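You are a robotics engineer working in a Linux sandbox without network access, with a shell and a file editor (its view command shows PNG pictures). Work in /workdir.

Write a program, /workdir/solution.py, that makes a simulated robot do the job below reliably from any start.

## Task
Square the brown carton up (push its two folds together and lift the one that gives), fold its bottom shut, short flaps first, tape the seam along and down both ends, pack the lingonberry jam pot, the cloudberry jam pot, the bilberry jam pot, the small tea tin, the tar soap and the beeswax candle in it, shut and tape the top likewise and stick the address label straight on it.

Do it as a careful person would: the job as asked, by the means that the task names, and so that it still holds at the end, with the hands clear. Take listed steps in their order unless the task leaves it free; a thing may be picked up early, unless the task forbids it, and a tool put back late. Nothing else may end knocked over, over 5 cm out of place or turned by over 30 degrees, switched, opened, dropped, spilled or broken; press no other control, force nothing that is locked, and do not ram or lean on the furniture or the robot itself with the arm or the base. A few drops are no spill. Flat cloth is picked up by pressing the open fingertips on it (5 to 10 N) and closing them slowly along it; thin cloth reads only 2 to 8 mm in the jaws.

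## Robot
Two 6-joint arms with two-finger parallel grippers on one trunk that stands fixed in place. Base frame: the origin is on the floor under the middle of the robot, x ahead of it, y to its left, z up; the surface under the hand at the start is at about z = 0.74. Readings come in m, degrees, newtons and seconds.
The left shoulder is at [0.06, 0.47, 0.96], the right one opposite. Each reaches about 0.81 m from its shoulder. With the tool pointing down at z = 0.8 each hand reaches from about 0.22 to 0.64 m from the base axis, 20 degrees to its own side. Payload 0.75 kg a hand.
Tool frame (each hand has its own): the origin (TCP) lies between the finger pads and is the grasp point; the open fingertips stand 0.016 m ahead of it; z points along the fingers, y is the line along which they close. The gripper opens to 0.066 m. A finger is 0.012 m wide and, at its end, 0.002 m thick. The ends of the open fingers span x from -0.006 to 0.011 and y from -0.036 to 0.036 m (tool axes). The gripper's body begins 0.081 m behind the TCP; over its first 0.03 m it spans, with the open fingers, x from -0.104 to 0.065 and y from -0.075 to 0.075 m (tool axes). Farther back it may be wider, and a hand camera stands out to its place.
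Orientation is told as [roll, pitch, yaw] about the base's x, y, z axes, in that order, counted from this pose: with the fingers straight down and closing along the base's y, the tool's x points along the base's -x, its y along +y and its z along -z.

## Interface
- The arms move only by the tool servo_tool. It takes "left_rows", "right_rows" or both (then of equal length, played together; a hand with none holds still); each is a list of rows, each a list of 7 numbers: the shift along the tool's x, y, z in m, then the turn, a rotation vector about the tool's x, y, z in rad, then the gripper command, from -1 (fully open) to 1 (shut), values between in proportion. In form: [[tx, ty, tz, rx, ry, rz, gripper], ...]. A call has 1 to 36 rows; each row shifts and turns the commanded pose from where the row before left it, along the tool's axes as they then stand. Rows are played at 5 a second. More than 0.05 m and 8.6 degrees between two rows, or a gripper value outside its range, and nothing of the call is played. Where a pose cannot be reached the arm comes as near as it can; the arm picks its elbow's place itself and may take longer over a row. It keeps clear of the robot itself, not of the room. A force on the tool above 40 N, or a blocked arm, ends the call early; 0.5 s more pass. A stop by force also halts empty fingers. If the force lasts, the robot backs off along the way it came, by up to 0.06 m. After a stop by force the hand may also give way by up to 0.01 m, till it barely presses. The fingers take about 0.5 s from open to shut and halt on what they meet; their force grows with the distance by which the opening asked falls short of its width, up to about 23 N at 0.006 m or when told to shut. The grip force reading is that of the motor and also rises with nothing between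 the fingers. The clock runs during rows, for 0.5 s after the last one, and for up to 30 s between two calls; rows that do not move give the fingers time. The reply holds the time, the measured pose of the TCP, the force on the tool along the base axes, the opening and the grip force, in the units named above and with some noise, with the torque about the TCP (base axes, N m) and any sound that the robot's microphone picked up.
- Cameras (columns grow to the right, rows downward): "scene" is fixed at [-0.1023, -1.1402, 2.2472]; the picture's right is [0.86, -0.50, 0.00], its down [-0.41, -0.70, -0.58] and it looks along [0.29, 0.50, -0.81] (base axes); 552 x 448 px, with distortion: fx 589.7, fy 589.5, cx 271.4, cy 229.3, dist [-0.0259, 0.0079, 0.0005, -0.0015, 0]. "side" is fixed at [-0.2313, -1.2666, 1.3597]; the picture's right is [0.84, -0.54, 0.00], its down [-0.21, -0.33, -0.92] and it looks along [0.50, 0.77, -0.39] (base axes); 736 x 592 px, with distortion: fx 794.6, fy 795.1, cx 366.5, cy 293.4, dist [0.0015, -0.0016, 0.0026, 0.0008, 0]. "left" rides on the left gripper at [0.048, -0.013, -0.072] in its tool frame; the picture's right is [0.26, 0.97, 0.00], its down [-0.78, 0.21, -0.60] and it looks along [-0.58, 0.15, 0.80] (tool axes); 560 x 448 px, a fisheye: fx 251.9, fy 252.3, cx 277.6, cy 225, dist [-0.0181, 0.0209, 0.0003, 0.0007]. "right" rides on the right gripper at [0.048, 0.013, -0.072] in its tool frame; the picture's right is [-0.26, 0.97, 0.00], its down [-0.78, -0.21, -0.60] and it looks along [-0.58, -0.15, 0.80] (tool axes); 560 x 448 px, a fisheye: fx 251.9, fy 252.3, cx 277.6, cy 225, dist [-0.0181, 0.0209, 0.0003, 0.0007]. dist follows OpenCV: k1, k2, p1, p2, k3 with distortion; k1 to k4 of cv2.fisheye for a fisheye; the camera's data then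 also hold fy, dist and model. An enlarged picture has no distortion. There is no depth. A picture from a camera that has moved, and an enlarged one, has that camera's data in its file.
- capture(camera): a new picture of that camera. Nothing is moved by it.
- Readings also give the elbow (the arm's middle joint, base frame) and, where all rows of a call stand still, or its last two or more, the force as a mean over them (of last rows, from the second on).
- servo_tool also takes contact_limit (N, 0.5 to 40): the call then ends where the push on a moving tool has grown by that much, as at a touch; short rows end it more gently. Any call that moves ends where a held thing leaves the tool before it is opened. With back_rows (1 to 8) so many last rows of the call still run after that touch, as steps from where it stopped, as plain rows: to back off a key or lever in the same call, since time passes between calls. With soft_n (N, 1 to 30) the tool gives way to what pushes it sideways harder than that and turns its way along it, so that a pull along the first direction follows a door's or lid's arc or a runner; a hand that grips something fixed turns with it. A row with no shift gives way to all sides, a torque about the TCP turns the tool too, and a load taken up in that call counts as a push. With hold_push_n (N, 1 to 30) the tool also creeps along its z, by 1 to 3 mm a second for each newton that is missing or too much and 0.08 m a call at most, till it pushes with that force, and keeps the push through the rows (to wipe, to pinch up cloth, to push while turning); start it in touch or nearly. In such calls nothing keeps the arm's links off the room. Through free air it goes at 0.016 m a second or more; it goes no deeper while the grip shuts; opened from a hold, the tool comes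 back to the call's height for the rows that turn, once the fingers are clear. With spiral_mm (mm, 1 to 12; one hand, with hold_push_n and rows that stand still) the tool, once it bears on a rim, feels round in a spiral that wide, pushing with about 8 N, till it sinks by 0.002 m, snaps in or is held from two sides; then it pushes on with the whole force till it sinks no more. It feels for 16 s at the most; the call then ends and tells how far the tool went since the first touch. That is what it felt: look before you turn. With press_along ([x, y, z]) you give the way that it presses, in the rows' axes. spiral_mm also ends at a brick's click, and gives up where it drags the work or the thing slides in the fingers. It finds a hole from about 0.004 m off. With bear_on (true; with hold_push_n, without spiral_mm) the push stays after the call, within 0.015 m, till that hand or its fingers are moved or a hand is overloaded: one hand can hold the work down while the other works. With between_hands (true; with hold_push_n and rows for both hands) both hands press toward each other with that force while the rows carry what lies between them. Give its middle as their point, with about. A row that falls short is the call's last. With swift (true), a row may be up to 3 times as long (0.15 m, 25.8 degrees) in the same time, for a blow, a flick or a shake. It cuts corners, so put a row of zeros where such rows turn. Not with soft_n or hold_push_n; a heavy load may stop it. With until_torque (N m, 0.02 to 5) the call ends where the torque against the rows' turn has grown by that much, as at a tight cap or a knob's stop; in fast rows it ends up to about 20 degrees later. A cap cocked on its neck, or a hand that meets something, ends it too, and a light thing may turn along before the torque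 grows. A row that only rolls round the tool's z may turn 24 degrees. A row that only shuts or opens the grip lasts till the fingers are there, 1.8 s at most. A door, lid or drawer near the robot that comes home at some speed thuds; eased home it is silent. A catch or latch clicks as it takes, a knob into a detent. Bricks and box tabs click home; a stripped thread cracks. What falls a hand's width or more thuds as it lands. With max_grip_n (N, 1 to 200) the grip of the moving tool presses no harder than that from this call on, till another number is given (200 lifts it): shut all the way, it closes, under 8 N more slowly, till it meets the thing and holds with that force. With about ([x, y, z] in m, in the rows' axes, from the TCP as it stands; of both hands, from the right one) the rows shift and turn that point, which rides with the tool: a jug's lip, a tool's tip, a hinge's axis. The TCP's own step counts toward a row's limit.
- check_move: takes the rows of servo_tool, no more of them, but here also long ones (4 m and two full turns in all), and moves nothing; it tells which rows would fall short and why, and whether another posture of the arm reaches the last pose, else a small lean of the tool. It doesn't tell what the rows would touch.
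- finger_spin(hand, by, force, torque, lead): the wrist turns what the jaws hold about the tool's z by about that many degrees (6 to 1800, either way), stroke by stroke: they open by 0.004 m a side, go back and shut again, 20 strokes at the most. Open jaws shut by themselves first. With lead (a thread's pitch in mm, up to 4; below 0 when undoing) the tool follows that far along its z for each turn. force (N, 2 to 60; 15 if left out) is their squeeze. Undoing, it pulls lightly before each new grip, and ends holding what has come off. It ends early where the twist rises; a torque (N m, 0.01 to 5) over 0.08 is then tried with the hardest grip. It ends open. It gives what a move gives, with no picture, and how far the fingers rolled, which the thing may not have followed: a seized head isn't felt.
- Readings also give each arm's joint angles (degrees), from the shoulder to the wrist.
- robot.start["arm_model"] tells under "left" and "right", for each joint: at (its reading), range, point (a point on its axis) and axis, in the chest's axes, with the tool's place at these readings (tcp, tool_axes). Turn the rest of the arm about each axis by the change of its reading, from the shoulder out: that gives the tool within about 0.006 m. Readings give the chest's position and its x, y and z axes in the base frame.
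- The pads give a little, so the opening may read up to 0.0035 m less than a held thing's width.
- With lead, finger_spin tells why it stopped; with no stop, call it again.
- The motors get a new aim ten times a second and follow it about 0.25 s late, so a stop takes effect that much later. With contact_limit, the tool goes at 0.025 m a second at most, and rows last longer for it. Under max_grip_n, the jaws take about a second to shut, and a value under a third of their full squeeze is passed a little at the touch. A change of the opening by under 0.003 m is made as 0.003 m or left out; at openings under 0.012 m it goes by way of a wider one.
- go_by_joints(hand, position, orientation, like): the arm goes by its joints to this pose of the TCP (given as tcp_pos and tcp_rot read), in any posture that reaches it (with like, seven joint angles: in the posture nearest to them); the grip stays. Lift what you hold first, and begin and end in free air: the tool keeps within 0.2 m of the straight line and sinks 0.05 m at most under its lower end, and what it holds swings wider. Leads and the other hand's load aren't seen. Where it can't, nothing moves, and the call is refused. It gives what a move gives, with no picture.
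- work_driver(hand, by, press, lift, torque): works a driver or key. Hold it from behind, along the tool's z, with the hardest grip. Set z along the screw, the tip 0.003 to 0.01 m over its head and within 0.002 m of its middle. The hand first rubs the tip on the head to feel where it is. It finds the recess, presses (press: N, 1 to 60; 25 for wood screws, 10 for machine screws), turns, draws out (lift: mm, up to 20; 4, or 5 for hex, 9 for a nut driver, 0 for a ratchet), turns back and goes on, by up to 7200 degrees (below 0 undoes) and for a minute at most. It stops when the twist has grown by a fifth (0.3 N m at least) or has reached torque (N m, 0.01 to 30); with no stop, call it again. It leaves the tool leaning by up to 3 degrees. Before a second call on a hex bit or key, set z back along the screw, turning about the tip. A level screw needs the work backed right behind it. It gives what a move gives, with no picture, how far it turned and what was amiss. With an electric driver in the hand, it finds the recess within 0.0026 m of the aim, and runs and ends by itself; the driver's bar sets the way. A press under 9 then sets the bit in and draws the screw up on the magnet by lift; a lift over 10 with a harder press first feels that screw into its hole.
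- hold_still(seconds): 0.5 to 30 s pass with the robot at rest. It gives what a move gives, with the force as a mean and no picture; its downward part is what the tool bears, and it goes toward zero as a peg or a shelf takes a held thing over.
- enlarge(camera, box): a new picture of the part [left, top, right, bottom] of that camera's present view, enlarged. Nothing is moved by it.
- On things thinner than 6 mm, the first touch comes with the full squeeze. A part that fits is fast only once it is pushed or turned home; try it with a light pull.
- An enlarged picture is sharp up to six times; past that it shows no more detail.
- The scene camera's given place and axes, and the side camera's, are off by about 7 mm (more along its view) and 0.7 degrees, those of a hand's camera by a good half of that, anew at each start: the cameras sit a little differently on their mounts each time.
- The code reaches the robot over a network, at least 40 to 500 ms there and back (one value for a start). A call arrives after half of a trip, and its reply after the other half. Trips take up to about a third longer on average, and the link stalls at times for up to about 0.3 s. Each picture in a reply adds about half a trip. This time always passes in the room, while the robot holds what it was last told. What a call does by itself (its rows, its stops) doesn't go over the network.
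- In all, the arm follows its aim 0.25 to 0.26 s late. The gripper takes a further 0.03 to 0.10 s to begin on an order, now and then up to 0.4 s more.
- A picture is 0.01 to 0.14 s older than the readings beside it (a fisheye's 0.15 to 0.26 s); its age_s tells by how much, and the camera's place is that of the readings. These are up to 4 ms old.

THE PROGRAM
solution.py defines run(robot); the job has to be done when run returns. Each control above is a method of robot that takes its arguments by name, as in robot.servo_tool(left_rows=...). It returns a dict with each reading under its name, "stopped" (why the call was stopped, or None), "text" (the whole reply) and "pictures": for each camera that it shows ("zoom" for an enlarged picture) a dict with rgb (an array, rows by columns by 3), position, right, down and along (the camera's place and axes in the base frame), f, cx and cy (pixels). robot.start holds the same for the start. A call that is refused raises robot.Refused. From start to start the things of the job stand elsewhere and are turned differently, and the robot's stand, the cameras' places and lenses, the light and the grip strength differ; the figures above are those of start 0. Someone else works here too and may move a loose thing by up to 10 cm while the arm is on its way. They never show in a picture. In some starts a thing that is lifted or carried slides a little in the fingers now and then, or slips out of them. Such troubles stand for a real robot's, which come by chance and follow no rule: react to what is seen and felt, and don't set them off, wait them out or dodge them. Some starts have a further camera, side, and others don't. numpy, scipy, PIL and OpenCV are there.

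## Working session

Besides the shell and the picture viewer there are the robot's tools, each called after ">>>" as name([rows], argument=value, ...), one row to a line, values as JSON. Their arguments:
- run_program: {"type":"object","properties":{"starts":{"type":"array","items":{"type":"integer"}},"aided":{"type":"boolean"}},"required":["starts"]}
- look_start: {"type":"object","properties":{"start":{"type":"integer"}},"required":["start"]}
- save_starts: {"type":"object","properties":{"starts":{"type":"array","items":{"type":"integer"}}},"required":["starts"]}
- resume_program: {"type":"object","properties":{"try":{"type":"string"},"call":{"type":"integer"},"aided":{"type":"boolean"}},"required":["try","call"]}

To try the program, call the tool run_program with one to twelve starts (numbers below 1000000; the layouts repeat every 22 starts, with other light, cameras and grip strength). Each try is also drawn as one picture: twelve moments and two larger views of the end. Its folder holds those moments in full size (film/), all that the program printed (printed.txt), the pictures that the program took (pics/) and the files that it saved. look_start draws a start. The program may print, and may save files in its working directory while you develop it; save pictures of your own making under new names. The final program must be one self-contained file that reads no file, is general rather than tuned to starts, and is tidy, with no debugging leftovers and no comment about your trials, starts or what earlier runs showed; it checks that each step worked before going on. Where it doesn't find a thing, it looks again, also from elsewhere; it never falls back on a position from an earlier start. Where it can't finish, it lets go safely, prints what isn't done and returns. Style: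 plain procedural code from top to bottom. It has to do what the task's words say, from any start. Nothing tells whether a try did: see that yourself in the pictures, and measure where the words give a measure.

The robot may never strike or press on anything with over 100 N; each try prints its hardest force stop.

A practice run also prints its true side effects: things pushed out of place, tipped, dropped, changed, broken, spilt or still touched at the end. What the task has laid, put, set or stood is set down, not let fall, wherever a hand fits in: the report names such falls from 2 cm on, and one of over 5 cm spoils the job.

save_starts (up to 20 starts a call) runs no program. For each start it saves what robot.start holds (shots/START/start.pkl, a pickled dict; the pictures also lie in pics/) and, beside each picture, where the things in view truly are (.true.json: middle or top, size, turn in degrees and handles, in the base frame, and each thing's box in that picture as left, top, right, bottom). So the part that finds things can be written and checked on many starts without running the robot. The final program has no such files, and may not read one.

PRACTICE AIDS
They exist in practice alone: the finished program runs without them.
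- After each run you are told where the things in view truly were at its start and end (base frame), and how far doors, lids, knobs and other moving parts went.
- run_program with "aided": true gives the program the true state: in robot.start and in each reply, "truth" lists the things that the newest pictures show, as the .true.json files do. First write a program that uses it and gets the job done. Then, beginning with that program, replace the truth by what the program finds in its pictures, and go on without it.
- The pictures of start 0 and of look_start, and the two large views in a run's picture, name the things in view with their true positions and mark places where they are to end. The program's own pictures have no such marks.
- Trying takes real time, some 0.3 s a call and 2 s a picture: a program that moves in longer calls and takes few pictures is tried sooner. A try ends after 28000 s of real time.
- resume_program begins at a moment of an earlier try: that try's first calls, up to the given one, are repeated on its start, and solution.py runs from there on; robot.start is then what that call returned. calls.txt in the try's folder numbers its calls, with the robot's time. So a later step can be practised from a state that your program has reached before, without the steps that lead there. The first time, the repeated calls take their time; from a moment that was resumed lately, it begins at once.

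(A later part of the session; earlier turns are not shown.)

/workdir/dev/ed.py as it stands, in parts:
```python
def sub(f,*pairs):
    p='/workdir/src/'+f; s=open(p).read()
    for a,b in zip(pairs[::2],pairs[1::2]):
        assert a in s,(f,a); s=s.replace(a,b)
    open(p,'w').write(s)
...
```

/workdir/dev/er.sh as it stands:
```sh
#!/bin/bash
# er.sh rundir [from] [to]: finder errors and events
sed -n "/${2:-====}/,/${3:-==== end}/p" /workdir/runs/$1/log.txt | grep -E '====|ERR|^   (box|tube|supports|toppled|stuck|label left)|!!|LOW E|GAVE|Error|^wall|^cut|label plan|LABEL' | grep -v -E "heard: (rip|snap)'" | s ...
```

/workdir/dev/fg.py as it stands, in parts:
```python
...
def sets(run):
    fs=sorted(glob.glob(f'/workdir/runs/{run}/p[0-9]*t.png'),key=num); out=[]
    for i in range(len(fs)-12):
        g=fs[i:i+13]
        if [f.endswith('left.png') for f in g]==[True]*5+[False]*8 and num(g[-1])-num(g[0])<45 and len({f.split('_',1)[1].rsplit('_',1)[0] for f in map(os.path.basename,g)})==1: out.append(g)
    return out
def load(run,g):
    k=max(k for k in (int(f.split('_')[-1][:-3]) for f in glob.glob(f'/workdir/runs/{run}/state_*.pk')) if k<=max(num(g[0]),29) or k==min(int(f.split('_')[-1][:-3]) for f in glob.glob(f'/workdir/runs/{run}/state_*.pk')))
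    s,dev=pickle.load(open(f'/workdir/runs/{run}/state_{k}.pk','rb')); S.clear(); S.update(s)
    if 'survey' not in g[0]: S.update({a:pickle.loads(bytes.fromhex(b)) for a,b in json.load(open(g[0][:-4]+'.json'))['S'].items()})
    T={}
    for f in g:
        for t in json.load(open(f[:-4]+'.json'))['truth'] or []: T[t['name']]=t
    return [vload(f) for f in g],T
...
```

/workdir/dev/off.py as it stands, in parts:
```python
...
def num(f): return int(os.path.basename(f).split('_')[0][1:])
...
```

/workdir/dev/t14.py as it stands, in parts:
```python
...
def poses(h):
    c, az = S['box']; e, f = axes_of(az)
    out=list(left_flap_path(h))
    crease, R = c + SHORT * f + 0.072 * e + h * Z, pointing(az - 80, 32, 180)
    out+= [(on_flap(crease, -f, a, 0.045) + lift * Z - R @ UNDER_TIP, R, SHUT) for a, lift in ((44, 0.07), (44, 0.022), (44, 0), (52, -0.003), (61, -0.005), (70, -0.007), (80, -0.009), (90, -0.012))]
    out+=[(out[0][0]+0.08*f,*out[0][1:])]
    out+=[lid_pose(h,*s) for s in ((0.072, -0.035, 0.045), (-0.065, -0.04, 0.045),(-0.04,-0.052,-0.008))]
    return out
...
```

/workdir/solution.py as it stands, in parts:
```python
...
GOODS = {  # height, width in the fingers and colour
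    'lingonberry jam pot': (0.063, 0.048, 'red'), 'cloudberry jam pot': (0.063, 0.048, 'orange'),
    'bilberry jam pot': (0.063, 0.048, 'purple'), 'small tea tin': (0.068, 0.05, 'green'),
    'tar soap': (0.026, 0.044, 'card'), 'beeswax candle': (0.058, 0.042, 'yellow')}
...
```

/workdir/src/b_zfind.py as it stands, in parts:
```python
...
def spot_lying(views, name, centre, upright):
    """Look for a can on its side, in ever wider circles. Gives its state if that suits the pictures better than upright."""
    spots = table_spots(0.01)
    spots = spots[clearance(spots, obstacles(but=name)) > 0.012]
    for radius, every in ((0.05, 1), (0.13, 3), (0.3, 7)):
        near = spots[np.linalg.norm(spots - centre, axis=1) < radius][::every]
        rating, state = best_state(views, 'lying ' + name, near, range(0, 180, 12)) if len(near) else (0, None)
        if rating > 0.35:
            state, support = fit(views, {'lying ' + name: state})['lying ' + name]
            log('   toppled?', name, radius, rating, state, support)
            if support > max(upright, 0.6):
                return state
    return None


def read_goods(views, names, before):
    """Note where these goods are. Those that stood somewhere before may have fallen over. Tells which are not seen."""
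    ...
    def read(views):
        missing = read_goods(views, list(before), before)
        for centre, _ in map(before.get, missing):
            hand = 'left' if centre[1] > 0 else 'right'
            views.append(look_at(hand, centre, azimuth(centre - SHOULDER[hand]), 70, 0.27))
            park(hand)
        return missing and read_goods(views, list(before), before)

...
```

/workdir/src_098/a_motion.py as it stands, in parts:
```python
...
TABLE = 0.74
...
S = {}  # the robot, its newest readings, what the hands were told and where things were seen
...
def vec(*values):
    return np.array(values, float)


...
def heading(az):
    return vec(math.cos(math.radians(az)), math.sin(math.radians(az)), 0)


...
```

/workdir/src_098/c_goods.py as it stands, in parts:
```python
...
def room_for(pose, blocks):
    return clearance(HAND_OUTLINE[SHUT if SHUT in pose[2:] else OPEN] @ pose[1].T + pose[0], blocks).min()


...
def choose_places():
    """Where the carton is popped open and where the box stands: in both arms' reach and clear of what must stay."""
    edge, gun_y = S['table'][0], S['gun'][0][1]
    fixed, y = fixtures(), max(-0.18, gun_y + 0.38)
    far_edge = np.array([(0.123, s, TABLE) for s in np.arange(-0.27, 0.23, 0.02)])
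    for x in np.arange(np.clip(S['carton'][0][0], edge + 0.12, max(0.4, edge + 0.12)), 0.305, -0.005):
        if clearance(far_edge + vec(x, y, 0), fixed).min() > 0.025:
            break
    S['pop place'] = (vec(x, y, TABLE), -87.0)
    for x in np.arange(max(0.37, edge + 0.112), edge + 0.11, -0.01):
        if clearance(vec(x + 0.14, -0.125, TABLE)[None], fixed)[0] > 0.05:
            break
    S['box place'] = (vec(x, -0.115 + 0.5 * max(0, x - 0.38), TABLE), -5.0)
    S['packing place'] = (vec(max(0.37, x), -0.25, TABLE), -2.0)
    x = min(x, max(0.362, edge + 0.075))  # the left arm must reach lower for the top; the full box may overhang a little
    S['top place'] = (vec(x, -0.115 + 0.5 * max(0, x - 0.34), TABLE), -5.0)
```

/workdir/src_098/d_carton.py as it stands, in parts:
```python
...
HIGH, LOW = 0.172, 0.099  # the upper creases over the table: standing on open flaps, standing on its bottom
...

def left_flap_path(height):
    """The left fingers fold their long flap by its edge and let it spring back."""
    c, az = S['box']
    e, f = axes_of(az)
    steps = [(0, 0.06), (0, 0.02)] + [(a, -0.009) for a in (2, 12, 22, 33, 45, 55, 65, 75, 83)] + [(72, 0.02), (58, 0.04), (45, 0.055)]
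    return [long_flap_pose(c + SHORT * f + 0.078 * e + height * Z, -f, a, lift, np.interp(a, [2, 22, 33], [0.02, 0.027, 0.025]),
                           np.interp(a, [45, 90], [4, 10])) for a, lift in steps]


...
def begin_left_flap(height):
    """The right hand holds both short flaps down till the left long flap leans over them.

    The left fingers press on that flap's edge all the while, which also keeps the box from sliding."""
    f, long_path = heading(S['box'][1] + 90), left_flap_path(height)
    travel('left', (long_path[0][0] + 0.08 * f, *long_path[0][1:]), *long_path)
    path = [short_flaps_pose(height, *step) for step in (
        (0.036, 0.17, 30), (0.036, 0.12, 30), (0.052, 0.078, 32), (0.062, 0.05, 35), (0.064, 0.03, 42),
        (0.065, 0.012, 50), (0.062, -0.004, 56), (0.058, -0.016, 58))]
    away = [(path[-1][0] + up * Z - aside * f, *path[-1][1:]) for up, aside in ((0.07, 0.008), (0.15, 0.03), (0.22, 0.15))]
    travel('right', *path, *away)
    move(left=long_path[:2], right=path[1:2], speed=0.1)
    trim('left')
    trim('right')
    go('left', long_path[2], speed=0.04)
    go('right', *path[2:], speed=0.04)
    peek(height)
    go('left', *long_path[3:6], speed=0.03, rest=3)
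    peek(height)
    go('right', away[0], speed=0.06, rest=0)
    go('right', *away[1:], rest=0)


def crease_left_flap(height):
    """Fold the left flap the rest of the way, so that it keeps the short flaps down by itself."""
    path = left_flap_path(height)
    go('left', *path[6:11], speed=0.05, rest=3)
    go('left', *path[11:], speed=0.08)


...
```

```bash
cd /workdir; cat > dev/t15.py <<'EOF'
exec(open('/workdir/dev/fg.py').read())
run='099_start74'
for g in sets(run)[1:3]:
    views,T=load(run,g); before=dict(S['goods'])
    print(num(g[0]),'before',{k[:4]:v[0][:2].round(3) for k,v in before.items()}, S['toppled'])
    miss=read_goods(views,list(before or GOODS),before)
    t=T['cloudberry jam pot']; print(t); print(S['goods']['cloudberry jam pot'])
EOF
python3 dev/t15.py 2>&1 | cut -c1-400; bash dev/er.sh 099 2>&1 | grep -A12 start74 | cut -c1-220 | head -30
```

```text
443 before {'tar ': array([ 0.354, -0.707]), 'ling': array([0.531, 0.1  ]), 'clou': array([ 0.466, -0.884]), 'bilb': array([0.535, 0.204]), 'smal': array([ 0.33 , -0.817]), 'bees': array([ 0.387, -0.911])} set()
   supports {'tar so': 0.85, 'lingon': 0.86, 'cloudb': 0.68, 'bilber': 0.86, 'small ': 0.79, 'beeswa': 0.81}
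   toppled? cloudberry jam pot 0.05 0.39768892922237037 [  0.47   -0.899 104.347] 0.6802337519862971
{'name': 'cloudberry jam pot', 'centre': [0.468, -0.884, 0.771], 'size': [0.048, 0.048, 0.063], 'yaw': -39.0, 'tilt': 0, 'foot_top_z': [0.74, 0.803]}
(array([ 0.47 , -0.899,  0.74 ]), 104.3467495692854)
506 before {'tar ': array([ 0.354, -0.706]), 'clou': array([ 0.47 , -0.898]), 'bilb': array([0.536, 0.204]), 'smal': array([ 0.326, -0.815]), 'bees': array([ 0.388, -0.909])} {'cloudberry jam pot'}
   supports {'tar so': 0.86, 'cloudb': 0.7, 'bilber': 0.84, 'small ': 0.81, 'beeswa': 0.83}
   toppled? cloudberry jam pot 0.05 0.41369973008435196 [  0.47   -0.897 104.858] 0.7121810153766429
{'name': 'cloudberry jam pot', 'centre': [0.468, -0.884, 0.771], 'size': [0.048, 0.048, 0.063], 'yaw': -39.0, 'tilt': 0, 'foot_top_z': [0.74, 0.803]}
(array([ 0.47 , -0.897,  0.74 ]), 104.85816033590902)
```

```bash
cd /workdir; grep -h -B1 "toppled?" runs/09[2-9]_start*/printed.txt | grep -v "^--" | cut -c1-190 | tail -40
```

```text
(no output)
```

```bash
cd /workdir; ls runs/099_start74 | grep -v "^p[0-9]" | head -20; grep -h -B1 "toppled?" runs/09[2-9]_start*/log*.txt | grep -v "^--" | cut -c1-190 | tail -40; cat dev/lg.sh
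```

```text
calls.txt
film
film.png
log.txt
pics
printed.txt
solution.py
state_108.pk
state_224.pk
state_238.pk
state_287.pk
state_29.pk
state_383.pk
state_412.pk
state_674.pk
state_750.pk
state_844.pk
state_895.pk
   toppled? bilberry jam pot 0.13 0.5002210352851951 [ 0.631  0.316 17.104] 0.5516710667284598
   toppled? bilberry jam pot 0.3 0.501937353089951 [ 0.631  0.316 17.104] 0.5516710667284598
   supports {'beeswa': 0.74}
   toppled? beeswax candle 0.05 0.3539915509640567 [  0.471  -0.639 110.202] 0.524583585427334
   toppled? beeswax candle 0.13 0.35383209443622454 [  0.471  -0.639 110.202] 0.524583585427334
   toppled? beeswax candle 0.3 0.3504434727406826 [  0.471  -0.639 110.202] 0.524583585427334
   supports {'tar so': 0.99, 'lingon': 0.6, 'cloudb': 0.87, 'bilber': 0.89, 'small ': 0.94, 'beeswa': 0.85}
   toppled? lingonberry jam pot 0.05 0.5469493258923929 [  0.273   0.272 177.972] 0.6242410706012366
   supports {'tar so': 0.98, 'lingon': 0.59, 'cloudb': 0.78, 'bilber': 0.89, 'small ': 0.82, 'beeswa': 0.77}
   toppled? lingonberry jam pot 0.05 0.538504027380106 [  0.274   0.318 175.54 ] 0.5837829123045157
   toppled? lingonberry jam pot 0.13 0.538504027380106 [  0.274   0.318 175.54 ] 0.5837829123045157
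   toppled? lingonberry jam pot 0.3 0.4036359908128918 [ 0.289  0.039 88.758] 0.5820027722012827
   supports {'tar so': 0.98, 'lingon': 0.57, 'cloudb': 0.81, 'bilber': 0.91, 'small ': 0.82, 'beeswa': 0.78}
   toppled? lingonberry jam pot 0.05 0.5439557680644762 [ 0.276  0.329 -2.628] 0.5765530810331252
   toppled? lingonberry jam pot 0.13 0.5517758513875051 [ 0.276  0.329 -2.628] 0.5765530810331252
   toppled? lingonberry jam pot 0.3 0.5525274875234409 [ 0.276  0.329 -2.628] 0.5765530810331252
   supports {'tar so': 0.97, 'lingon': 0.65, 'cloudb': 0.8, 'bilber': 0.89, 'small ': 0.81, 'beeswa': 0.77}
   toppled? lingonberry jam pot 0.05 0.5524692895232199 [ 0.276  0.33  -4.829] 0.5844032234814941
   toppled? lingonberry jam pot 0.13 0.5296601942805764 [  0.274   0.322 174.79 ] 0.5465925975089259
   toppled? lingonberry jam pot 0.3 0.5806154385187299 [ 0.276  0.33  -4.829] 0.5844032234814941
   supports {'tar so': 0.97, 'lingon': 0.67, 'cloudb': 0.79, 'bilber': 0.89, 'small ': 0.83, 'beeswa': 0.77}
   toppled? lingonberry jam pot 0.05 0.5635755690299555 [  0.274   0.317 174.754] 0.5839054497578346
   toppled? lingonberry jam pot 0.13 0.5635755690299555 [  0.274   0.317 174.754] 0.5839054497578346
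   toppled? lingonberry jam pot 0.3 0.543930243949123 [ 0.274  0.317 -4.276] 0.5801398607295697
   supports {'tar so': 0.98, 'lingon': 0.57, 'cloudb': 0.81, 'bilber': 0.9, 'small ': 0.82, 'beeswa': 0.77}
   toppled? lingonberry jam pot 0.05 0.5584017214698281 [ 0.272  0.285 -0.736] 0.5997538527380066
   toppled? lingonberry jam pot 0.13 0.5601493150382734 [ 0.272  0.297 -0.131] 0.5717331162368697
   toppled? lingonberry jam pot 0.3 0.4151714993822009 [ 0.288  0.04  89.979] 0.5308047995961966
   supports {'tar so': 0.98, 'lingon': 0.64, 'cloudb': 0.79, 'bilber': 0.87, 'small ': 0.82, 'beeswa': 0.76}
   toppled? lingonberry jam pot 0.05 0.5436122578186072 [ 0.276  0.329 -4.811] 0.5573374491119455
   toppled? lingonberry jam pot 0.13 0.5129559577244712 [ 0.274  0.32  -3.939] 0.5587823887772985
   toppled? lingonberry jam pot 0.3 0.42746943473465715 [ 0.288  0.039 88.853] 0.5963969711759254
   supports {'tar so': 0.97, 'lingon': 0.69, 'cloudb': 0.81, 'bilber': 0.9, 'small ': 0.83, 'beeswa': 0.78}
   toppled? lingonberry jam pot 0.05 0.5628931727810126 [0.271 0.274 1.519] 0.5947015126228724
   toppled? lingonberry jam pot 0.13 0.524444397944581 [  0.275   0.322 173.907] 0.5437182244466253
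   toppled? lingonberry jam pot 0.3 0.5574988285748479 [ 0.275  0.327 -4.187] 0.5576153247964826
   supports {'tar so': 0.98, 'lingon': 0.6, 'cloudb': 0.79, 'bilber': 0.88, 'small ': 0.81, 'beeswa': 0.75}
   toppled? lingonberry jam pot 0.05 0.5172518834203111 [  0.276   0.342 175.486] 0.5906212515137405
   toppled? lingonberry jam pot 0.13 0.5257964422874316 [ 0.275  0.327 -0.675] 0.5762896431626854
   toppled? lingonberry jam pot 0.3 0.3971704885827331 [ 0.288  0.034 87.722] 0.5204001952503038
#!/bin/bash
# compact log of a run dir (default newest): lg.sh [dir] [from-pattern]
d=${1:-$(ls -d /workdir/runs/* | tail -1)}; [ -d "$d" ] || d=/workdir/runs/$1
sed -n "/${2:-====}/,\$p" $d/log.txt | sed -E 's/ +/ /g; s/\[ /[/g; s/ \]/]/g; s/([ [-])0\./\1./g; s/ j \[.*//; s/ b \[[^]]*\]//; s/; the commanded pose is now the measured one//' | cut -c1-220
```

```bash
cd /workdir; cat > dev/t16.py <<'EOF'
exec(open('/workdir/dev/fg.py').read())
L=[]
def log(*a): L.append(' '.join(str(np.round(x,2)) if isinstance(x,(float,np.ndarray)) else str(x) for x in a))
for run,n in (('095_start47',496),('095_start48',85),('099_start66',59)):
    for g in sets(run):
        if num(g[0])!=n: continue
        views,T=load(run,g); before=dict(S['goods']); L.clear()
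        read_goods(views,list(before),before); print(run,*[l for l in L],sep='\n')
EOF
python3 dev/t16.py 2>&1 | cut -c1-200; sed -n 200,270p src/b_zfind.py
```

```text
095_start47
   supports {'tar so': 0.8, 'lingon': 0.64, 'cloudb': 0.77, 'bilber': 0.68, 'small ': 0.72, 'beeswa': 0.77}
   toppled? lingonberry jam pot 0.05 0.81 [ 0.35  0.03 89.61] 0.91
   toppled? bilberry jam pot 0.05 0.35 [  0.54  -0.82 109.37] 0.61
   toppled? bilberry jam pot 0.13 0.42 [ 0.44 -0.85 93.79] 0.61
   toppled? bilberry jam pot 0.3 0.42 [ 0.44 -0.85 93.79] 0.61
   toppled? small tea tin 0.05 0.4 [ 0.43 -0.84 97.38] 0.57
   toppled? small tea tin 0.13 0.4 [ 0.43 -0.84 97.38] 0.57
   toppled? small tea tin 0.3 0.37 [  0.44  -0.92 103.97] 0.65
095_start48
   supports {'tar so': 0.93, 'lingon': 0.62, 'cloudb': 0.91, 'bilber': 0.81, 'small ': 0.95, 'beeswa': 0.9}
   toppled? lingonberry jam pot 0.05 0.59 [  0.46  -0.01 121.15] 0.88
099_start66
   supports {'tar so': 0.88, 'lingon': 0.95, 'cloudb': 0.65, 'bilber': 0.96, 'small ': 0.97, 'beeswa': 0.95}
   toppled? cloudberry jam pot 0.05 0.87 [ 0.52  0.13 45.5 ] 0.94
        return missing
    S.update({name: place_of(states[name]) for name in ('gun', 'label', 'sheet')})
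    S['carton'], S['wall angle'], S['table'] = place_of(right_way_round(views, states['flat'])), 2, find_table(views)
    missing = read_goods(views, list(GOODS), {})
    states.update({name: vec(*centre[:2], az) for name, (centre, az) in S['goods'].items()}, flat=vec(*S['carton'][0][:2], S['carton'][1]))
    found = {name: place_of(state) for name, (state, _) in fit(views, states, learn=True).items()}
    S.update({name: found[name] for name in ('gun', 'label', 'sheet')}, carton=found['flat'], goods={name: found[name] for name in S['goods']})
    return missing


def look_round(read):
    """Take pictures all over the table, and more from elsewhere as long as read finds something missing in them."""
    views = []
    for aside in (0 * Z, vec(0.03, 0.07, 0), vec(-0.03, -0.07, 0.02)):
        for hand, other in (HANDS, HANDS[::-1]):
            park(other)
            for x, y, az, pitch in SURVEY[hand]:
                travel(hand, (vec(x, y, 1.05) + aside, pointing(az, pitch), OPEN))
                views.append(look(hand))
        park('right')
        missing = read(views)
        if not missing:
            return
    raise GiveUp('not found: ' + ', '.join(missing))


def survey():
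    look_round(read_survey)
    choose_places()


def find_goods():
    before = dict(S['goods'])

    def read(views):
        missing = read_goods(views, list(before), before)
        for centre, _ in map(before.get, missing):
            hand = 'left' if centre[1] > 0 else 'right'
            views.append(look_at(hand, centre, azimuth(centre - SHOULDER[hand]), 70, 0.27))
            park(hand)
        return missing and read_goods(views, list(before), before)

    look_round(read)


def find_good(hand, name):
    """Look at a good from where the hand is. Tells whether it is about where it was."""
    centre, az = S['goods'][name]
    if name in S['toppled']:  # its shiny end mirrors the table, so a search would slip along it
        state, support = fit([look(hand)], {'lying ' + name: vec(*centre[:2], az)}, (5, 3, 2, 1.5))['lying ' + name]
    else:
        state, support = locate([look(hand)], name, (centre, az), 0.02, 15 * (name == SOAP))
    seen = support > 0.5 and np.linalg.norm(state[:2] - centre[:2]) < 0.025
    log('   good', name, state, round(support, 2))
    S['goods'][name] = place_of(state) if seen else S['goods'][name]
    return seen


def look_at(hand, target, az, pitch, distance):
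    """A picture from about that way: from the nearest one that the arm takes with ease."""
    turns = [pointing(az + aside, pitch + steeper) for aside in (0, -15, 15, -30, 30) for steeper in (0, 10, -8)]
    turns += [pointing(azimuth(target - SHOULDER[hand]), flatter) for flatter in (70, 60, 50, 40)]
    travel(hand, max(((target - distance * R[:, 2], R, OPEN) for R in turns), key=lambda pose: min(best_posture(hand, [pose])[0], 3)))
    return look(hand)


def find_near(hand, name, place, middle, views):
    """Make a thing out round its last place in these views, else with more of them from above."""
    for az, pitch in ((0, 90), (60, 65), (-60, 65), (None, None)):
        state, support = locate(views, name, place, 0.13, 35) if views else (None, 0)
        log('  ', name, state, round(support, 2))
```

```bash
cd /workdir; cat > /tmp/e1.py <<'EOF'
exec(open('/workdir/dev/ed.py').read())
sub('b_zfind.py',"if support > max(upright, 0.6):","if support > max(upright + 0.1, 0.6):")
sub('d_carton.py','''def left_flap_path(height):
    """The left fingers fold their long flap by its edge and let it spring back."""
    c, az = S['box']
''','''def left_flap_path(c, az, height):
    """The left fingers fold their long flap by its edge and let it spring back."""
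''',"heading(S['box'][1] + 90), left_flap_path(height)","heading(S['box'][1] + 90), left_flap_path(*S['box'], height)",
"    path = left_flap_path(height)\n","    path = left_flap_path(*S['box'], height)\n")
sub('c_goods.py','''    S['top place'] = (vec(x, -0.115 + 0.5 * max(0, x - 0.34), TABLE), -5.0)''',
'''    for x in np.arange(x, min(x, max(0.32, edge + 0.075)) - 0.001, -0.005):
        c = vec(x, -0.115 + 0.5 * max(0, x - 0.34), TABLE)
        if min(room_for(pose, fixed) for pose in left_flap_path(c + 0.013 * X, -5, LOW)) > 0.018:
            break
    S['top place'] = (c, -5.0)''')
EOF
python3 /tmp/e1.py; cat dev/ed.py; sed -i 's/left_flap_path(h)/left_flap_path(c,az,h)/' dev/t14.py; python3 dev/t14.py | cut -c1-100 | egrep "^(2|4|5|17|20) "; grep -n "def peek_roller" -A22 dev/x.py
```

```text
def sub(f,*pairs):
    p='/workdir/src/'+f; s=open(p).read()
    for a,b in zip(pairs[::2],pairs[1::2]):
        assert a in s,(f,a); s=s.replace(a,b)
    open(p,'w').write(s)
def cut(f,a,b,new):
    p='/workdir/src/'+f; s=open(p).read(); i=s.index(a); j=s.index(b,i) if b else len(s); open(p,'w').write(s[:i]+new+s[j:])
2 edge 0.213 top [ 0.32  -0.115] label [ 0.51 -0.02] 1   13( 5) e 12   21(25) e 14    8(25) e 16    
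4 edge 0.213 top [ 0.337 -0.115] label [0.54 0.03] -20   21( 4) e 10   31(21) e 12   23(25) e 14   1
5 edge 0.213 top [ 0.34  -0.115] label [ 0.54 -0.02] 20   19( 6) e 10   26(10) e 11   26(25) e 13   
17 edge 0.213 top [ 0.362 -0.104] label [0.57 0.06] 14   20( 3) e  8   31(21) e 10   31(21) e 12   3
20 edge 0.213 top [ 0.352 -0.109] label [ 0.56 -0.02] 17   20( 6) e  9   26(10) e 11   26(10) e 13  
54:def peek_roller():
55-    if 'roller' not in PEEK or not DEV['T']: return log('   roller read',(roller_place()*1000).round())
56-    c,az=S['box']; a=roller_place(); snap(c+a[0]*heading(az)+(S['crease']+0.05)*Z,0.36)
57-    if 'red tape gun' not in DEV['last']: snap(c+a[0]*heading(az)+(S['crease']+0.05)*Z,0.36,('scene',))
58-    r=true_roller()
59-    if r: log('   ROLLER true',(r[0]*1000+vec(0,0,12)).round(),'lean %.0f tilt %d yaw %.0f'%r[1:4],'read',(a*1000).round(),'box',r[4].round(3),r[5])
60-
61-_fb,_ft=find_box,find_tube
62-def extra(hand,target,az,pitch,d,tag):
63-    st=DEV['stage']; DEV['stage']='X'+tag; look_at(hand,target,az,pitch,d); DEV['stage']=st
64-def find_box(hands=HANDS,radius=0.12,**flaps):
65-    _fb(hands,radius,**flaps)
66-    if 'views' in PEEK and (DEV['stage']!='pack' or len(S['goods'])>3):
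67-        c,az=S['box']; m=c+(S['crease']+FLAP*(S['flaps']['right']<45))/2*Z
68-        for tag,a,p,d in (('a',25,60,.34),('b',45,75,.3),('c',75,62,.34)): extra('right',m,az+a,p,d,tag)
69-def find_tube():
70-    _ft()
71-    if 'views' in PEEK:
72-        O,az=S['carton']
73-        for tag,a,p,d in (('d',100,65,.34),('e',150,55,.35)): extra('right',O+.05*heading(az)+.02*Z,az+a,p,d,tag)
```

```bash
cd /workdir; bash dev/lg.sh 099_start68 '==== *tape_seam' | egrep "roller|top |wall|====|GAVE|cut|heard" | cut -c1-170 | tail -75
```

```text
[378] !! ['heard: rip']
 top at [63. 9. 15.] 1
[379] !! ['heard: rip']
 top at [51. 8. 15.] 1
 top at [39. 6. 15.] 0
[381] !! ['heard: rip']
 top at [27. 6. 14.] 1
[388] !! ['heard: rip']
 top at [13. 5. 15.] 1
 top at [. 5. 15.] 0
[390] !! ['heard: rip']
 top at [-12. 5. 15.] 1
[391] !! ['heard: rip']
 top at [-25. 5. 15.] 1
[392] !! ['heard: rip']
 top at [-37. 5. 15.] 1
 top at [-50. 4. 15.] 0
[394] !! ['heard: rip']
 top at [-62. 3. 15.] 1
[395] !! ['heard: rip']
 top at [-71. 5. 15.] 1
 top at [-83. 5. 15.] 0
[397] !! ['heard: rip']
 top at [-96. 4. 15.] 1
[409] t761 press_on_wall:1975 r p [.047 -.076 1.024] e [0 1 -8] [-1 -1 0] F [-6 8 -4] gap 22
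[410] t762 press_on_wall:1975 r p [.051 -.076 1.029] e [-1 2 -3] [0 0 0] F [-5 9 -7] gap 22
[411] t764 press_on_wall:1975 r p [.055 -.078 1.031] e [-2 1 -1] [0 0 0] F [-7 9 -6] gap 22
[412] t765 press_on_wall:1975 r p [.057 -.079 1.031] e [-5 0 -1] [0 1 0] F [-7 10 -4] gap 22
[413] t766 press_on_wall:1975 r p [.059 -.079 1.032] e [-7 0 0] [0 0 0] F [-8 8 -6] gap 22
[414] t767 press_on_wall:1975 r p [.064 -.079 1.033] e [-7 1 1] [1 0 0] F [-8 9 -5] gap 23
[415] t768 press_on_wall:1975 r p [.07 -.08 1.033] e [-7 1 1] [1 1 0] F [-6 10 -6] gap 23
[416] t769 press_on_wall:1975 r p [.07 -.081 1.033] e [-11 1 1] [1 1 0] F [-9 11 -6] gap 23
[417] !! ['heard: rip']
[417] t770 press_on_wall:1975 r p [.073 -.08 1.032] e [-13 2 0] [1 1 0] F [-11 10 -4] gap 23
wall -1 True 61 0
[419] t778 cut_tape:2063 r p [.139 -.075 1.084] e [2 1 2] [-1 -2 0] F [1 7 -1] gap 23
cut low False
[420] !! ['heard: snap']
[420] t780 cut_tape:2066 r p [.17 -.078 1.186] e [-1 1 -1] [-2 -2 0] F [-2 -7 -12] gap 22
cut True
==== turn_over 438 t819 22:16:19
==== pack 467 t881 22:17:42
==== shut_top 608 t1158 22:22:49
==== tape_seam 684 t1324 22:27:08
[699] t1358 press_on_wall:1975 r p [.485 -.151 1.019] e [5 2 -9] [0 1 0] F [15 5 -5] gap 22
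[700] t1359 press_on_wall:1975 r p [.48 -.152 1.022] e [5 0 -5] [0 1 0] F [14 6 -5] gap 22
[701] t1360 press_on_wall:1975 r p [.475 -.152 1.026] e [5 -1 -1] [0 0 0] F [14 6 -4] gap 22
[702] t1361 press_on_wall:1975 r p [.47 -.151 1.028] e [5 0 0] [0 0 0] F [14 6 -4] gap 22
[703] t1363 press_on_wall:1975 r p [.465 -.151 1.028] e [5 -1 0] [0 0 0] F [14 6 -4] gap 22
[704] t1364 press_on_wall:1975 r p [.461 -.15 1.028] e [6 -1 0] [0 0 0] F [13 5 -3] gap 22
[705] t1365 press_on_wall:1975 r p [.458 -.151 1.029] e [8 -3 1] [0 -1 0] F [15 5 -4] gap 22
[706] t1366 press_on_wall:1975 r p [.456 -.153 1.03] e [11 -5 2] [0 -1 0] F [14 5 -4] gap 22
[707] t1367 press_on_wall:1975 r p [.454 -.153 1.029] e [14 -5 2] [0 -1 0] F [15 4 -4] gap 22
[708] t1368 press_on_wall:1975 r p [.451 -.151 1.029] e [16 -4 2] [0 -1 0] F [16 5 -5] gap 22
[709] !! ['heard: rip']
[709] t1369 press_on_wall:1975 r p [.447 -.149 1.029] e [17 -2 1] [0 -1 0] F [17 6 -5] gap 22
wall 1 True 8 0
wall at -.007305234974078784 .008005362574861626
[715] !! ['heard: rip']
 top found 1 [85. 19. 12.]
 top at [82. 7. 11.] 0
[720] !! ['heard: rip']
 top at [69. 4. 11.] 1
[721] !! ['heard: rip']
 top at [55. 2. 11.] 1
 top at [42. -. 11.] 0
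 top at [29. -. 11.] 0
 top at [17. -1. 11.] 0
[728] !! ['heard: rip']
 top found 0 [41. 29. 12.]
 top at [38. 25. 11.] 0
[746] !! ['heard: rip']
[771] !! ['heard: snap']
GAVE UP the tape does not take on the seam
==== end 788 t1491 22:33:56
```

```bash
cd /workdir; sed -n '/==== tape_seam 684/,$p' runs/099_start68/log.txt | sed -E 's/ +/ /g; s/\[ /[/g; s/ \]/]/g; s/([ [-])0\./\1./g; s/ j \[.*//' | sed -n 28,130p | cut -c1-170; grep -n "def true_roller" -A14 dev/x.py
```

```text
49:def true_roller():
50-    t=DEV['last'].get('red tape gun'); T=DEV['T']
51-    if not t: return None
52-    g,R=true_gun(t); b=T['brown carton']; az=wrap(b['yaw'],180); c=(flat(b)+flat(T['back wall']))/2; e,f=axes_of(az); d=g+R@vec(0.1415,-0.0505,0)-c
53-    return vec(d@e,d@f,d[2]-S['crease']-0.014),np.degrees(np.arctan2(R[:,0]@e,-R[2,0])),t['tilt'],wrap(azimuth(R[:,2])+90-az),c,az
54-def peek_roller():
55-    if 'roller' not in PEEK or not DEV['T']: return log('   roller read',(roller_place()*1000).round())
56-    c,az=S['box']; a=roller_place(); snap(c+a[0]*heading(az)+(S['crease']+0.05)*Z,0.36)
57-    if 'red tape gun' not in DEV['last']: snap(c+a[0]*heading(az)+(S['crease']+0.05)*Z,0.36,('scene',))
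58-    r=true_roller()
59-    if r: log('   ROLLER true',(r[0]*1000+vec(0,0,12)).round(),'lean %.0f tilt %d yaw %.0f'%r[1:4],'read',(a*1000).round(),'box',r[4].round(3),r[5])
60-
61-_fb,_ft=find_box,find_tube
62-def extra(hand,target,az,pitch,d,tag):
63-    st=DEV['stage']; DEV['stage']='X'+tag; look_at(hand,target,az,pitch,d); DEV['stage']=st
```

```bash
cd /workdir; bash dev/lg.sh 099_start68 '==== *tape_seam 684' | sed -n 13,110p | cut -c1-150;  ls runs/099_start68/*.pk
```

```text
[696] t1355 settle_gun:1956 r p [.491 -.156 1.025] e [-1 -2 -2] [0 0 0] F [-10 -4 -5] gap 22
[697] t1356 settle_gun:1956 r p [.492 -.155 1.028] e [0 -1 0] [0 0 0] F [-13 -3 -7] gap 22
 @698 bt=90 K=93 ft=90 lb=90 lt=90 L=87 [.351, -.043, .79] -7.0 90
 ROLLER true [151. -7. -13.] lean 10 tilt 97 yaw 4 read [142. 8. -16.] box [.344 -.12 .74] -7.0
[699] t1358 press_on_wall:1975 r p [.485 -.151 1.019] e [5 2 -9] [0 1 0] F [15 5 -5] gap 22
[700] t1359 press_on_wall:1975 r p [.48 -.152 1.022] e [5 0 -5] [0 1 0] F [14 6 -5] gap 22
[701] t1360 press_on_wall:1975 r p [.475 -.152 1.026] e [5 -1 -1] [0 0 0] F [14 6 -4] gap 22
[702] t1361 press_on_wall:1975 r p [.47 -.151 1.028] e [5 0 0] [0 0 0] F [14 6 -4] gap 22
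[703] t1363 press_on_wall:1975 r p [.465 -.151 1.028] e [5 -1 0] [0 0 0] F [14 6 -4] gap 22
[704] t1364 press_on_wall:1975 r p [.461 -.15 1.028] e [6 -1 0] [0 0 0] F [13 5 -3] gap 22
[705] t1365 press_on_wall:1975 r p [.458 -.151 1.029] e [8 -3 1] [0 -1 0] F [15 5 -4] gap 22
[706] t1366 press_on_wall:1975 r p [.456 -.153 1.03] e [11 -5 2] [0 -1 0] F [14 5 -4] gap 22
[707] t1367 press_on_wall:1975 r p [.454 -.153 1.029] e [14 -5 2] [0 -1 0] F [15 4 -4] gap 22
[708] t1368 press_on_wall:1975 r p [.451 -.151 1.029] e [16 -4 2] [0 -1 0] F [16 5 -5] gap 22
[709] !! ['heard: rip']
[709] t1369 press_on_wall:1975 r p [.447 -.149 1.029] e [17 -2 1] [0 -1 0] F [17 6 -5] gap 22
 @710 bt=90 K=93 ft=90 lb=90 lt=90 L=87 [.351, -.043, .79] -7.0 90
 ROLLER true [122. -9. -12.] lean 15 tilt 96 yaw 4 read [100. 8. -15.] box [.344 -.12 .74] -7.0
wall 1 True 8 0
wall at -.007305234974078784 .008005362574861626
[711] t1372 tape_seam:2094 r p [.444 -.141 1.071] e [3 7 -7] [0 3 0] F [-1 -1 -10] gap 22
[712] t1374 settle_gun:1956 r p [.432 -.133 1.072] e [7 8 -2] [0 2 0] F [12 6 -3] gap 22
[713] t1376 press_down:247 r p [.424 -.14 1.055] e [-1 1 -19] [1 -1 0] F [0 0 1] gap 22
 @714 bt=90 K=93 ft=90 lb=90 lt=90 L=87 [.351, -.043, .79] -7.0 90
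 ROLLER true [92. 3. 13.] lean 13 tilt 98 yaw 4 read [83. 17. 11.] box [.344 -.12 .74] -7.0
[715] !! ['heard: rip']
[715] t1378 press_down:247 r p [.426 -.142 1.054] e [2 4 0] [2 -1 0] F [6 4 6] gap 22
 top found 1 [85. 19. 12.]
[716] t1379 press_down:247 r p [.425 -.149 1.054] e [2 6 0] [2 -1 0] F [8 6 3] gap 22
 @717 bt=90 K=93 ft=90 lb=90 lt=90 L=87 [.351, -.043, .79] -7.0 90
 ROLLER true [93. -2. 12.] lean 13 tilt 99 yaw 4 read [86. 12. 12.] box [.344 -.12 .74] -7.0
[718] t1382 press_down:247 r p [.425 -.149 1.054] e [2 5 0] [2 -1 0] F [6 4 5] gap 22
[719] t1383 press_down:247 r p [.417 -.152 1.054] e [6 1 0] [2 -2 0] F [10 3 4] gap 22
 top at [82. 7. 11.] 0
[720] !! ['heard: rip']
[720] t1384 press_down:247 r p [.406 -.152 1.054] e [7 0 0] [1 -2 0] F [9 3 4] gap 22
 top at [69. 4. 11.] 1
[721] !! ['heard: rip']
[721] t1386 press_down:247 r p [.394 -.15 1.055] e [6 0 0] [0 -1 0] F [10 4 4] gap 22
 top at [55. 2. 11.] 1
[722] t1387 press_down:247 r p [.382 -.149 1.055] e [6 -1 0] [0 0 0] F [9 3 4] gap 22
 top at [42. -. 11.] 0
[723] t1388 press_down:247 r p [.369 -.148 1.055] e [6 -1 0] [0 0 0] F [9 4 4] gap 22
 top at [29. -. 11.] 0
[724] t1390 press_down:247 r p [.358 -.146 1.055] e [6 -1 0] [0 0 0] F [9 4 5] gap 22
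 top at [17. -1. 11.] 0
 @725 bt=90 K=92 ft=90 lb=90 lt=90 L=88 [.351, -.043, .79] -7.0 90
 ROLLER true [24. -15. 12.] lean 12 tilt 97 yaw 4 read [17. -1. 11.] box [.344 -.12 .74] -7.0
[726] t1391 let_up:255 r p [.353 -.146 1.066] e [2 -1 -19] [-2 3 -1] F [1 2 -11] gap 22
[727] t1393 settle_gun:1956 r p [.373 -.13 1.081] e [-3 -1 7] [1 -1 0] F [-8 -6 -6] gap 22
[728] !! ['heard: rip']
[728] t1396 press_down:247 r p [.381 -.126 1.054] e [5 4 -19] [2 -2 0] F [2 0 5] gap 22
 @729 bt=90 K=92 ft=90 lb=90 lt=90 L=88 [.351, -.043, .79] -7.0 90
 ROLLER true [47. 12. 12.] lean 13 tilt 98 yaw 5 read [41. 29. 12.] box [.344 -.12 .74] -7.0
 top found 0 [41. 29. 12.]
[730] t1397 press_down:247 r p [.382 -.127 1.054] e [6 7 0] [2 -1 0] F [5 5 6] gap 22
[731] t1400 press_down:247 r p [.382 -.128 1.054] e [7 6 0] [2 -1 0] F [4 3 4] gap 22
[732] t1401 press_down:247 r p [.375 -.129 1.054] e [11 3 0] [2 -2 0] F [8 4 5] gap 22
 top at [38. 25. 11.] 0
 @733 bt=90 K=92 ft=90 lb=90 lt=90 L=88 [.351, -.043, .79] -7.0 90
 ROLLER true [44. 8. 12.] lean 13 tilt 98 yaw 5 read [38. 25. 11.] box [.344 -.12 .74] -7.0
[734] t1402 let_up:255 r p [.371 -.13 1.062] e [7 1 -22] [0 1 0] F [2 1 -11] gap 22
[735] t1404 settle_gun:1956 r p [.363 -.103 1.083] e [-3 -1 9] [0 -1 0] F [-8 -7 -7] gap 22
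[736] t1407 press_down:247 r p [.37 -.097 1.055] e [4 4 -19] [1 -1 0] F [1 1 4] gap 22
 @737 bt=90 K=92 ft=90 lb=90 lt=90 L=88 [.351, -.043, .79] -7.0 90
 ROLLER true [30. 38. 13.] lean 12 tilt 98 yaw 4 read [26. 54. 12.] box [.344 -.12 .74] -7.0
[738] t1409 press_down:247 r p [.371 -.099 1.055] e [5 8 0] [2 -1 0] F [8 6 6] gap 22
[739] t1410 press_down:247 r p [.371 -.104 1.055] e [6 7 0] [2 -1 0] F [7 7 5] gap 22
[740] t1411 press_down:247 r p [.37 -.11 1.055] e [6 7 0] [1 -1 0] F [7 7 3] gap 22
[741] t1412 press_down:247 r p [.37 -.114 1.055] e [6 7 0] [2 -2 0] F [6 6 4] gap 22
[742] t1413 press_down:247 r p [.369 -.119 1.055] e [6 7 0] [2 -2 0] F [7 8 3] gap 22
[743] t1414 press_down:247 r p [.369 -.124 1.055] e [6 7 0] [2 -2 0] F [6 7 4] gap 22
[744] t1415 press_down:247 r p [.368 -.129 1.055] e [6 7 0] [2 -2 0] F [7 6 3] gap 22
[745] t1416 press_down:247 r p [.368 -.134 1.055] e [6 8 0] [2 -2 0] F [7 5 4] gap 22
[746] !! ['heard: rip']
[746] t1418 let_up:255 r p [.367 -.138 1.063] e [5 4 -22] [0 1 0] F [2 2 -11] gap 22
[747] t1420 settle_gun:1956 r p [.367 -.086 1.082] e [-2 -4 9] [1 -1 0] F [-7 -9 -7] gap 22
[748] t1423 press_down:247 r p [.373 -.078 1.055] e [4 4 -19] [1 -2 0] F [1 1 5] gap 22
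 @749 bt=90 K=92 ft=90 lb=90 lt=90 L=88 [.351, -.043, .79] -7.0 90
 ROLLER true [32. 59. 12.] lean 13 tilt 98 yaw 4 read [28. 74. 12.] box [.344 -.12 .74] -7.0
[750] t1424 press_down:247 r p [.373 -.08 1.055] e [5 7 0] [2 -2 0] F [6 8 5] gap 22
[751] t1425 press_down:247 r p [.374 -.085 1.055] e [6 7 0] [2 -2 0] F [6 7 4] gap 22
[752] t1426 press_down:247 r p [.373 -.09 1.054] e [6 7 0] [2 -2 0] F [5 6 4] gap 22
[753] t1428 press_down:247 r p [.372 -.095 1.055] e [6 7 0] [2 -2 0] F [7 7 4] gap 22
[754] t1429 press_down:247 r p [.372 -.1 1.055] e [6 7 0] [2 -2 0] F [6 7 5] gap 22
[755] t1430 press_down:247 r p [.371 -.105 1.055] e [6 7 0] [2 -2 0] F [6 8 5] gap 22
[756] t1431 press_down:247 r p [.371 -.11 1.055] e [6 7 0] [2 -2 0] F [7 7 4] gap 22
[757] t1432 press_down:247 r p [.37 -.115 1.055] e [6 7 0] [2 -2 0] F [7 8 4] gap 22
[758] t1434 let_up:255 r p [.368 -.118 1.062] e [5 3 -23] [0 1 0] F [1 2 -10] gap 22
[759] t1436 settle_gun:1956 r p [.37 -.065 1.083] e [-1 -3 9] [0 -1 0] F [-7 -8 -7] gap 22
[760] t1439 press_down:247 r p [.375 -.058 1.055] e [4 4 -19] [2 -1 0] F [0 2 4] gap 22
 @761 bt=90 K=93 ft=90 lb=90 lt=90 L=87 [.351, -.043, .79] -7.0 90
 ROLLER true [28. 78. 13.] lean 11 tilt 98 yaw 5 read [25. 95. 12.] box [.344 -.12 .74] -7.0
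[762] t1440 press_down:247 r p [.375 -.06 1.055] e [5 7 0] [2 -1 0] F [7 7 6] gap 22
[763] t1441 press_down:247 r p [.375 -.064 1.055] e [6 8 0] [2 -1 0] F [7 8 5] gap 22
[764] t1442 press_down:247 r p [.375 -.069 1.055] e [6 8 0] [2 -1 0] F [7 9 4] gap 22
[765] t1444 press_down:247 r p [.375 -.075 1.055] e [6 7 0] [2 -1 0] F [6 7 4] gap 22
[766] t1445 press_down:247 r p [.374 -.08 1.055] e [6 7 0] [2 -1 0] F [6 7 4] gap 22
runs/099_start68/state_109.pk
runs/099_start68/state_278.pk
runs/099_start68/state_29.pk
runs/099_start68/state_292.pk
runs/099_start68/state_341.pk
runs/099_start68/state_438.pk
runs/099_start68/state_467.pk
runs/099_start68/state_608.pk
runs/099_start68/state_684.pk
```

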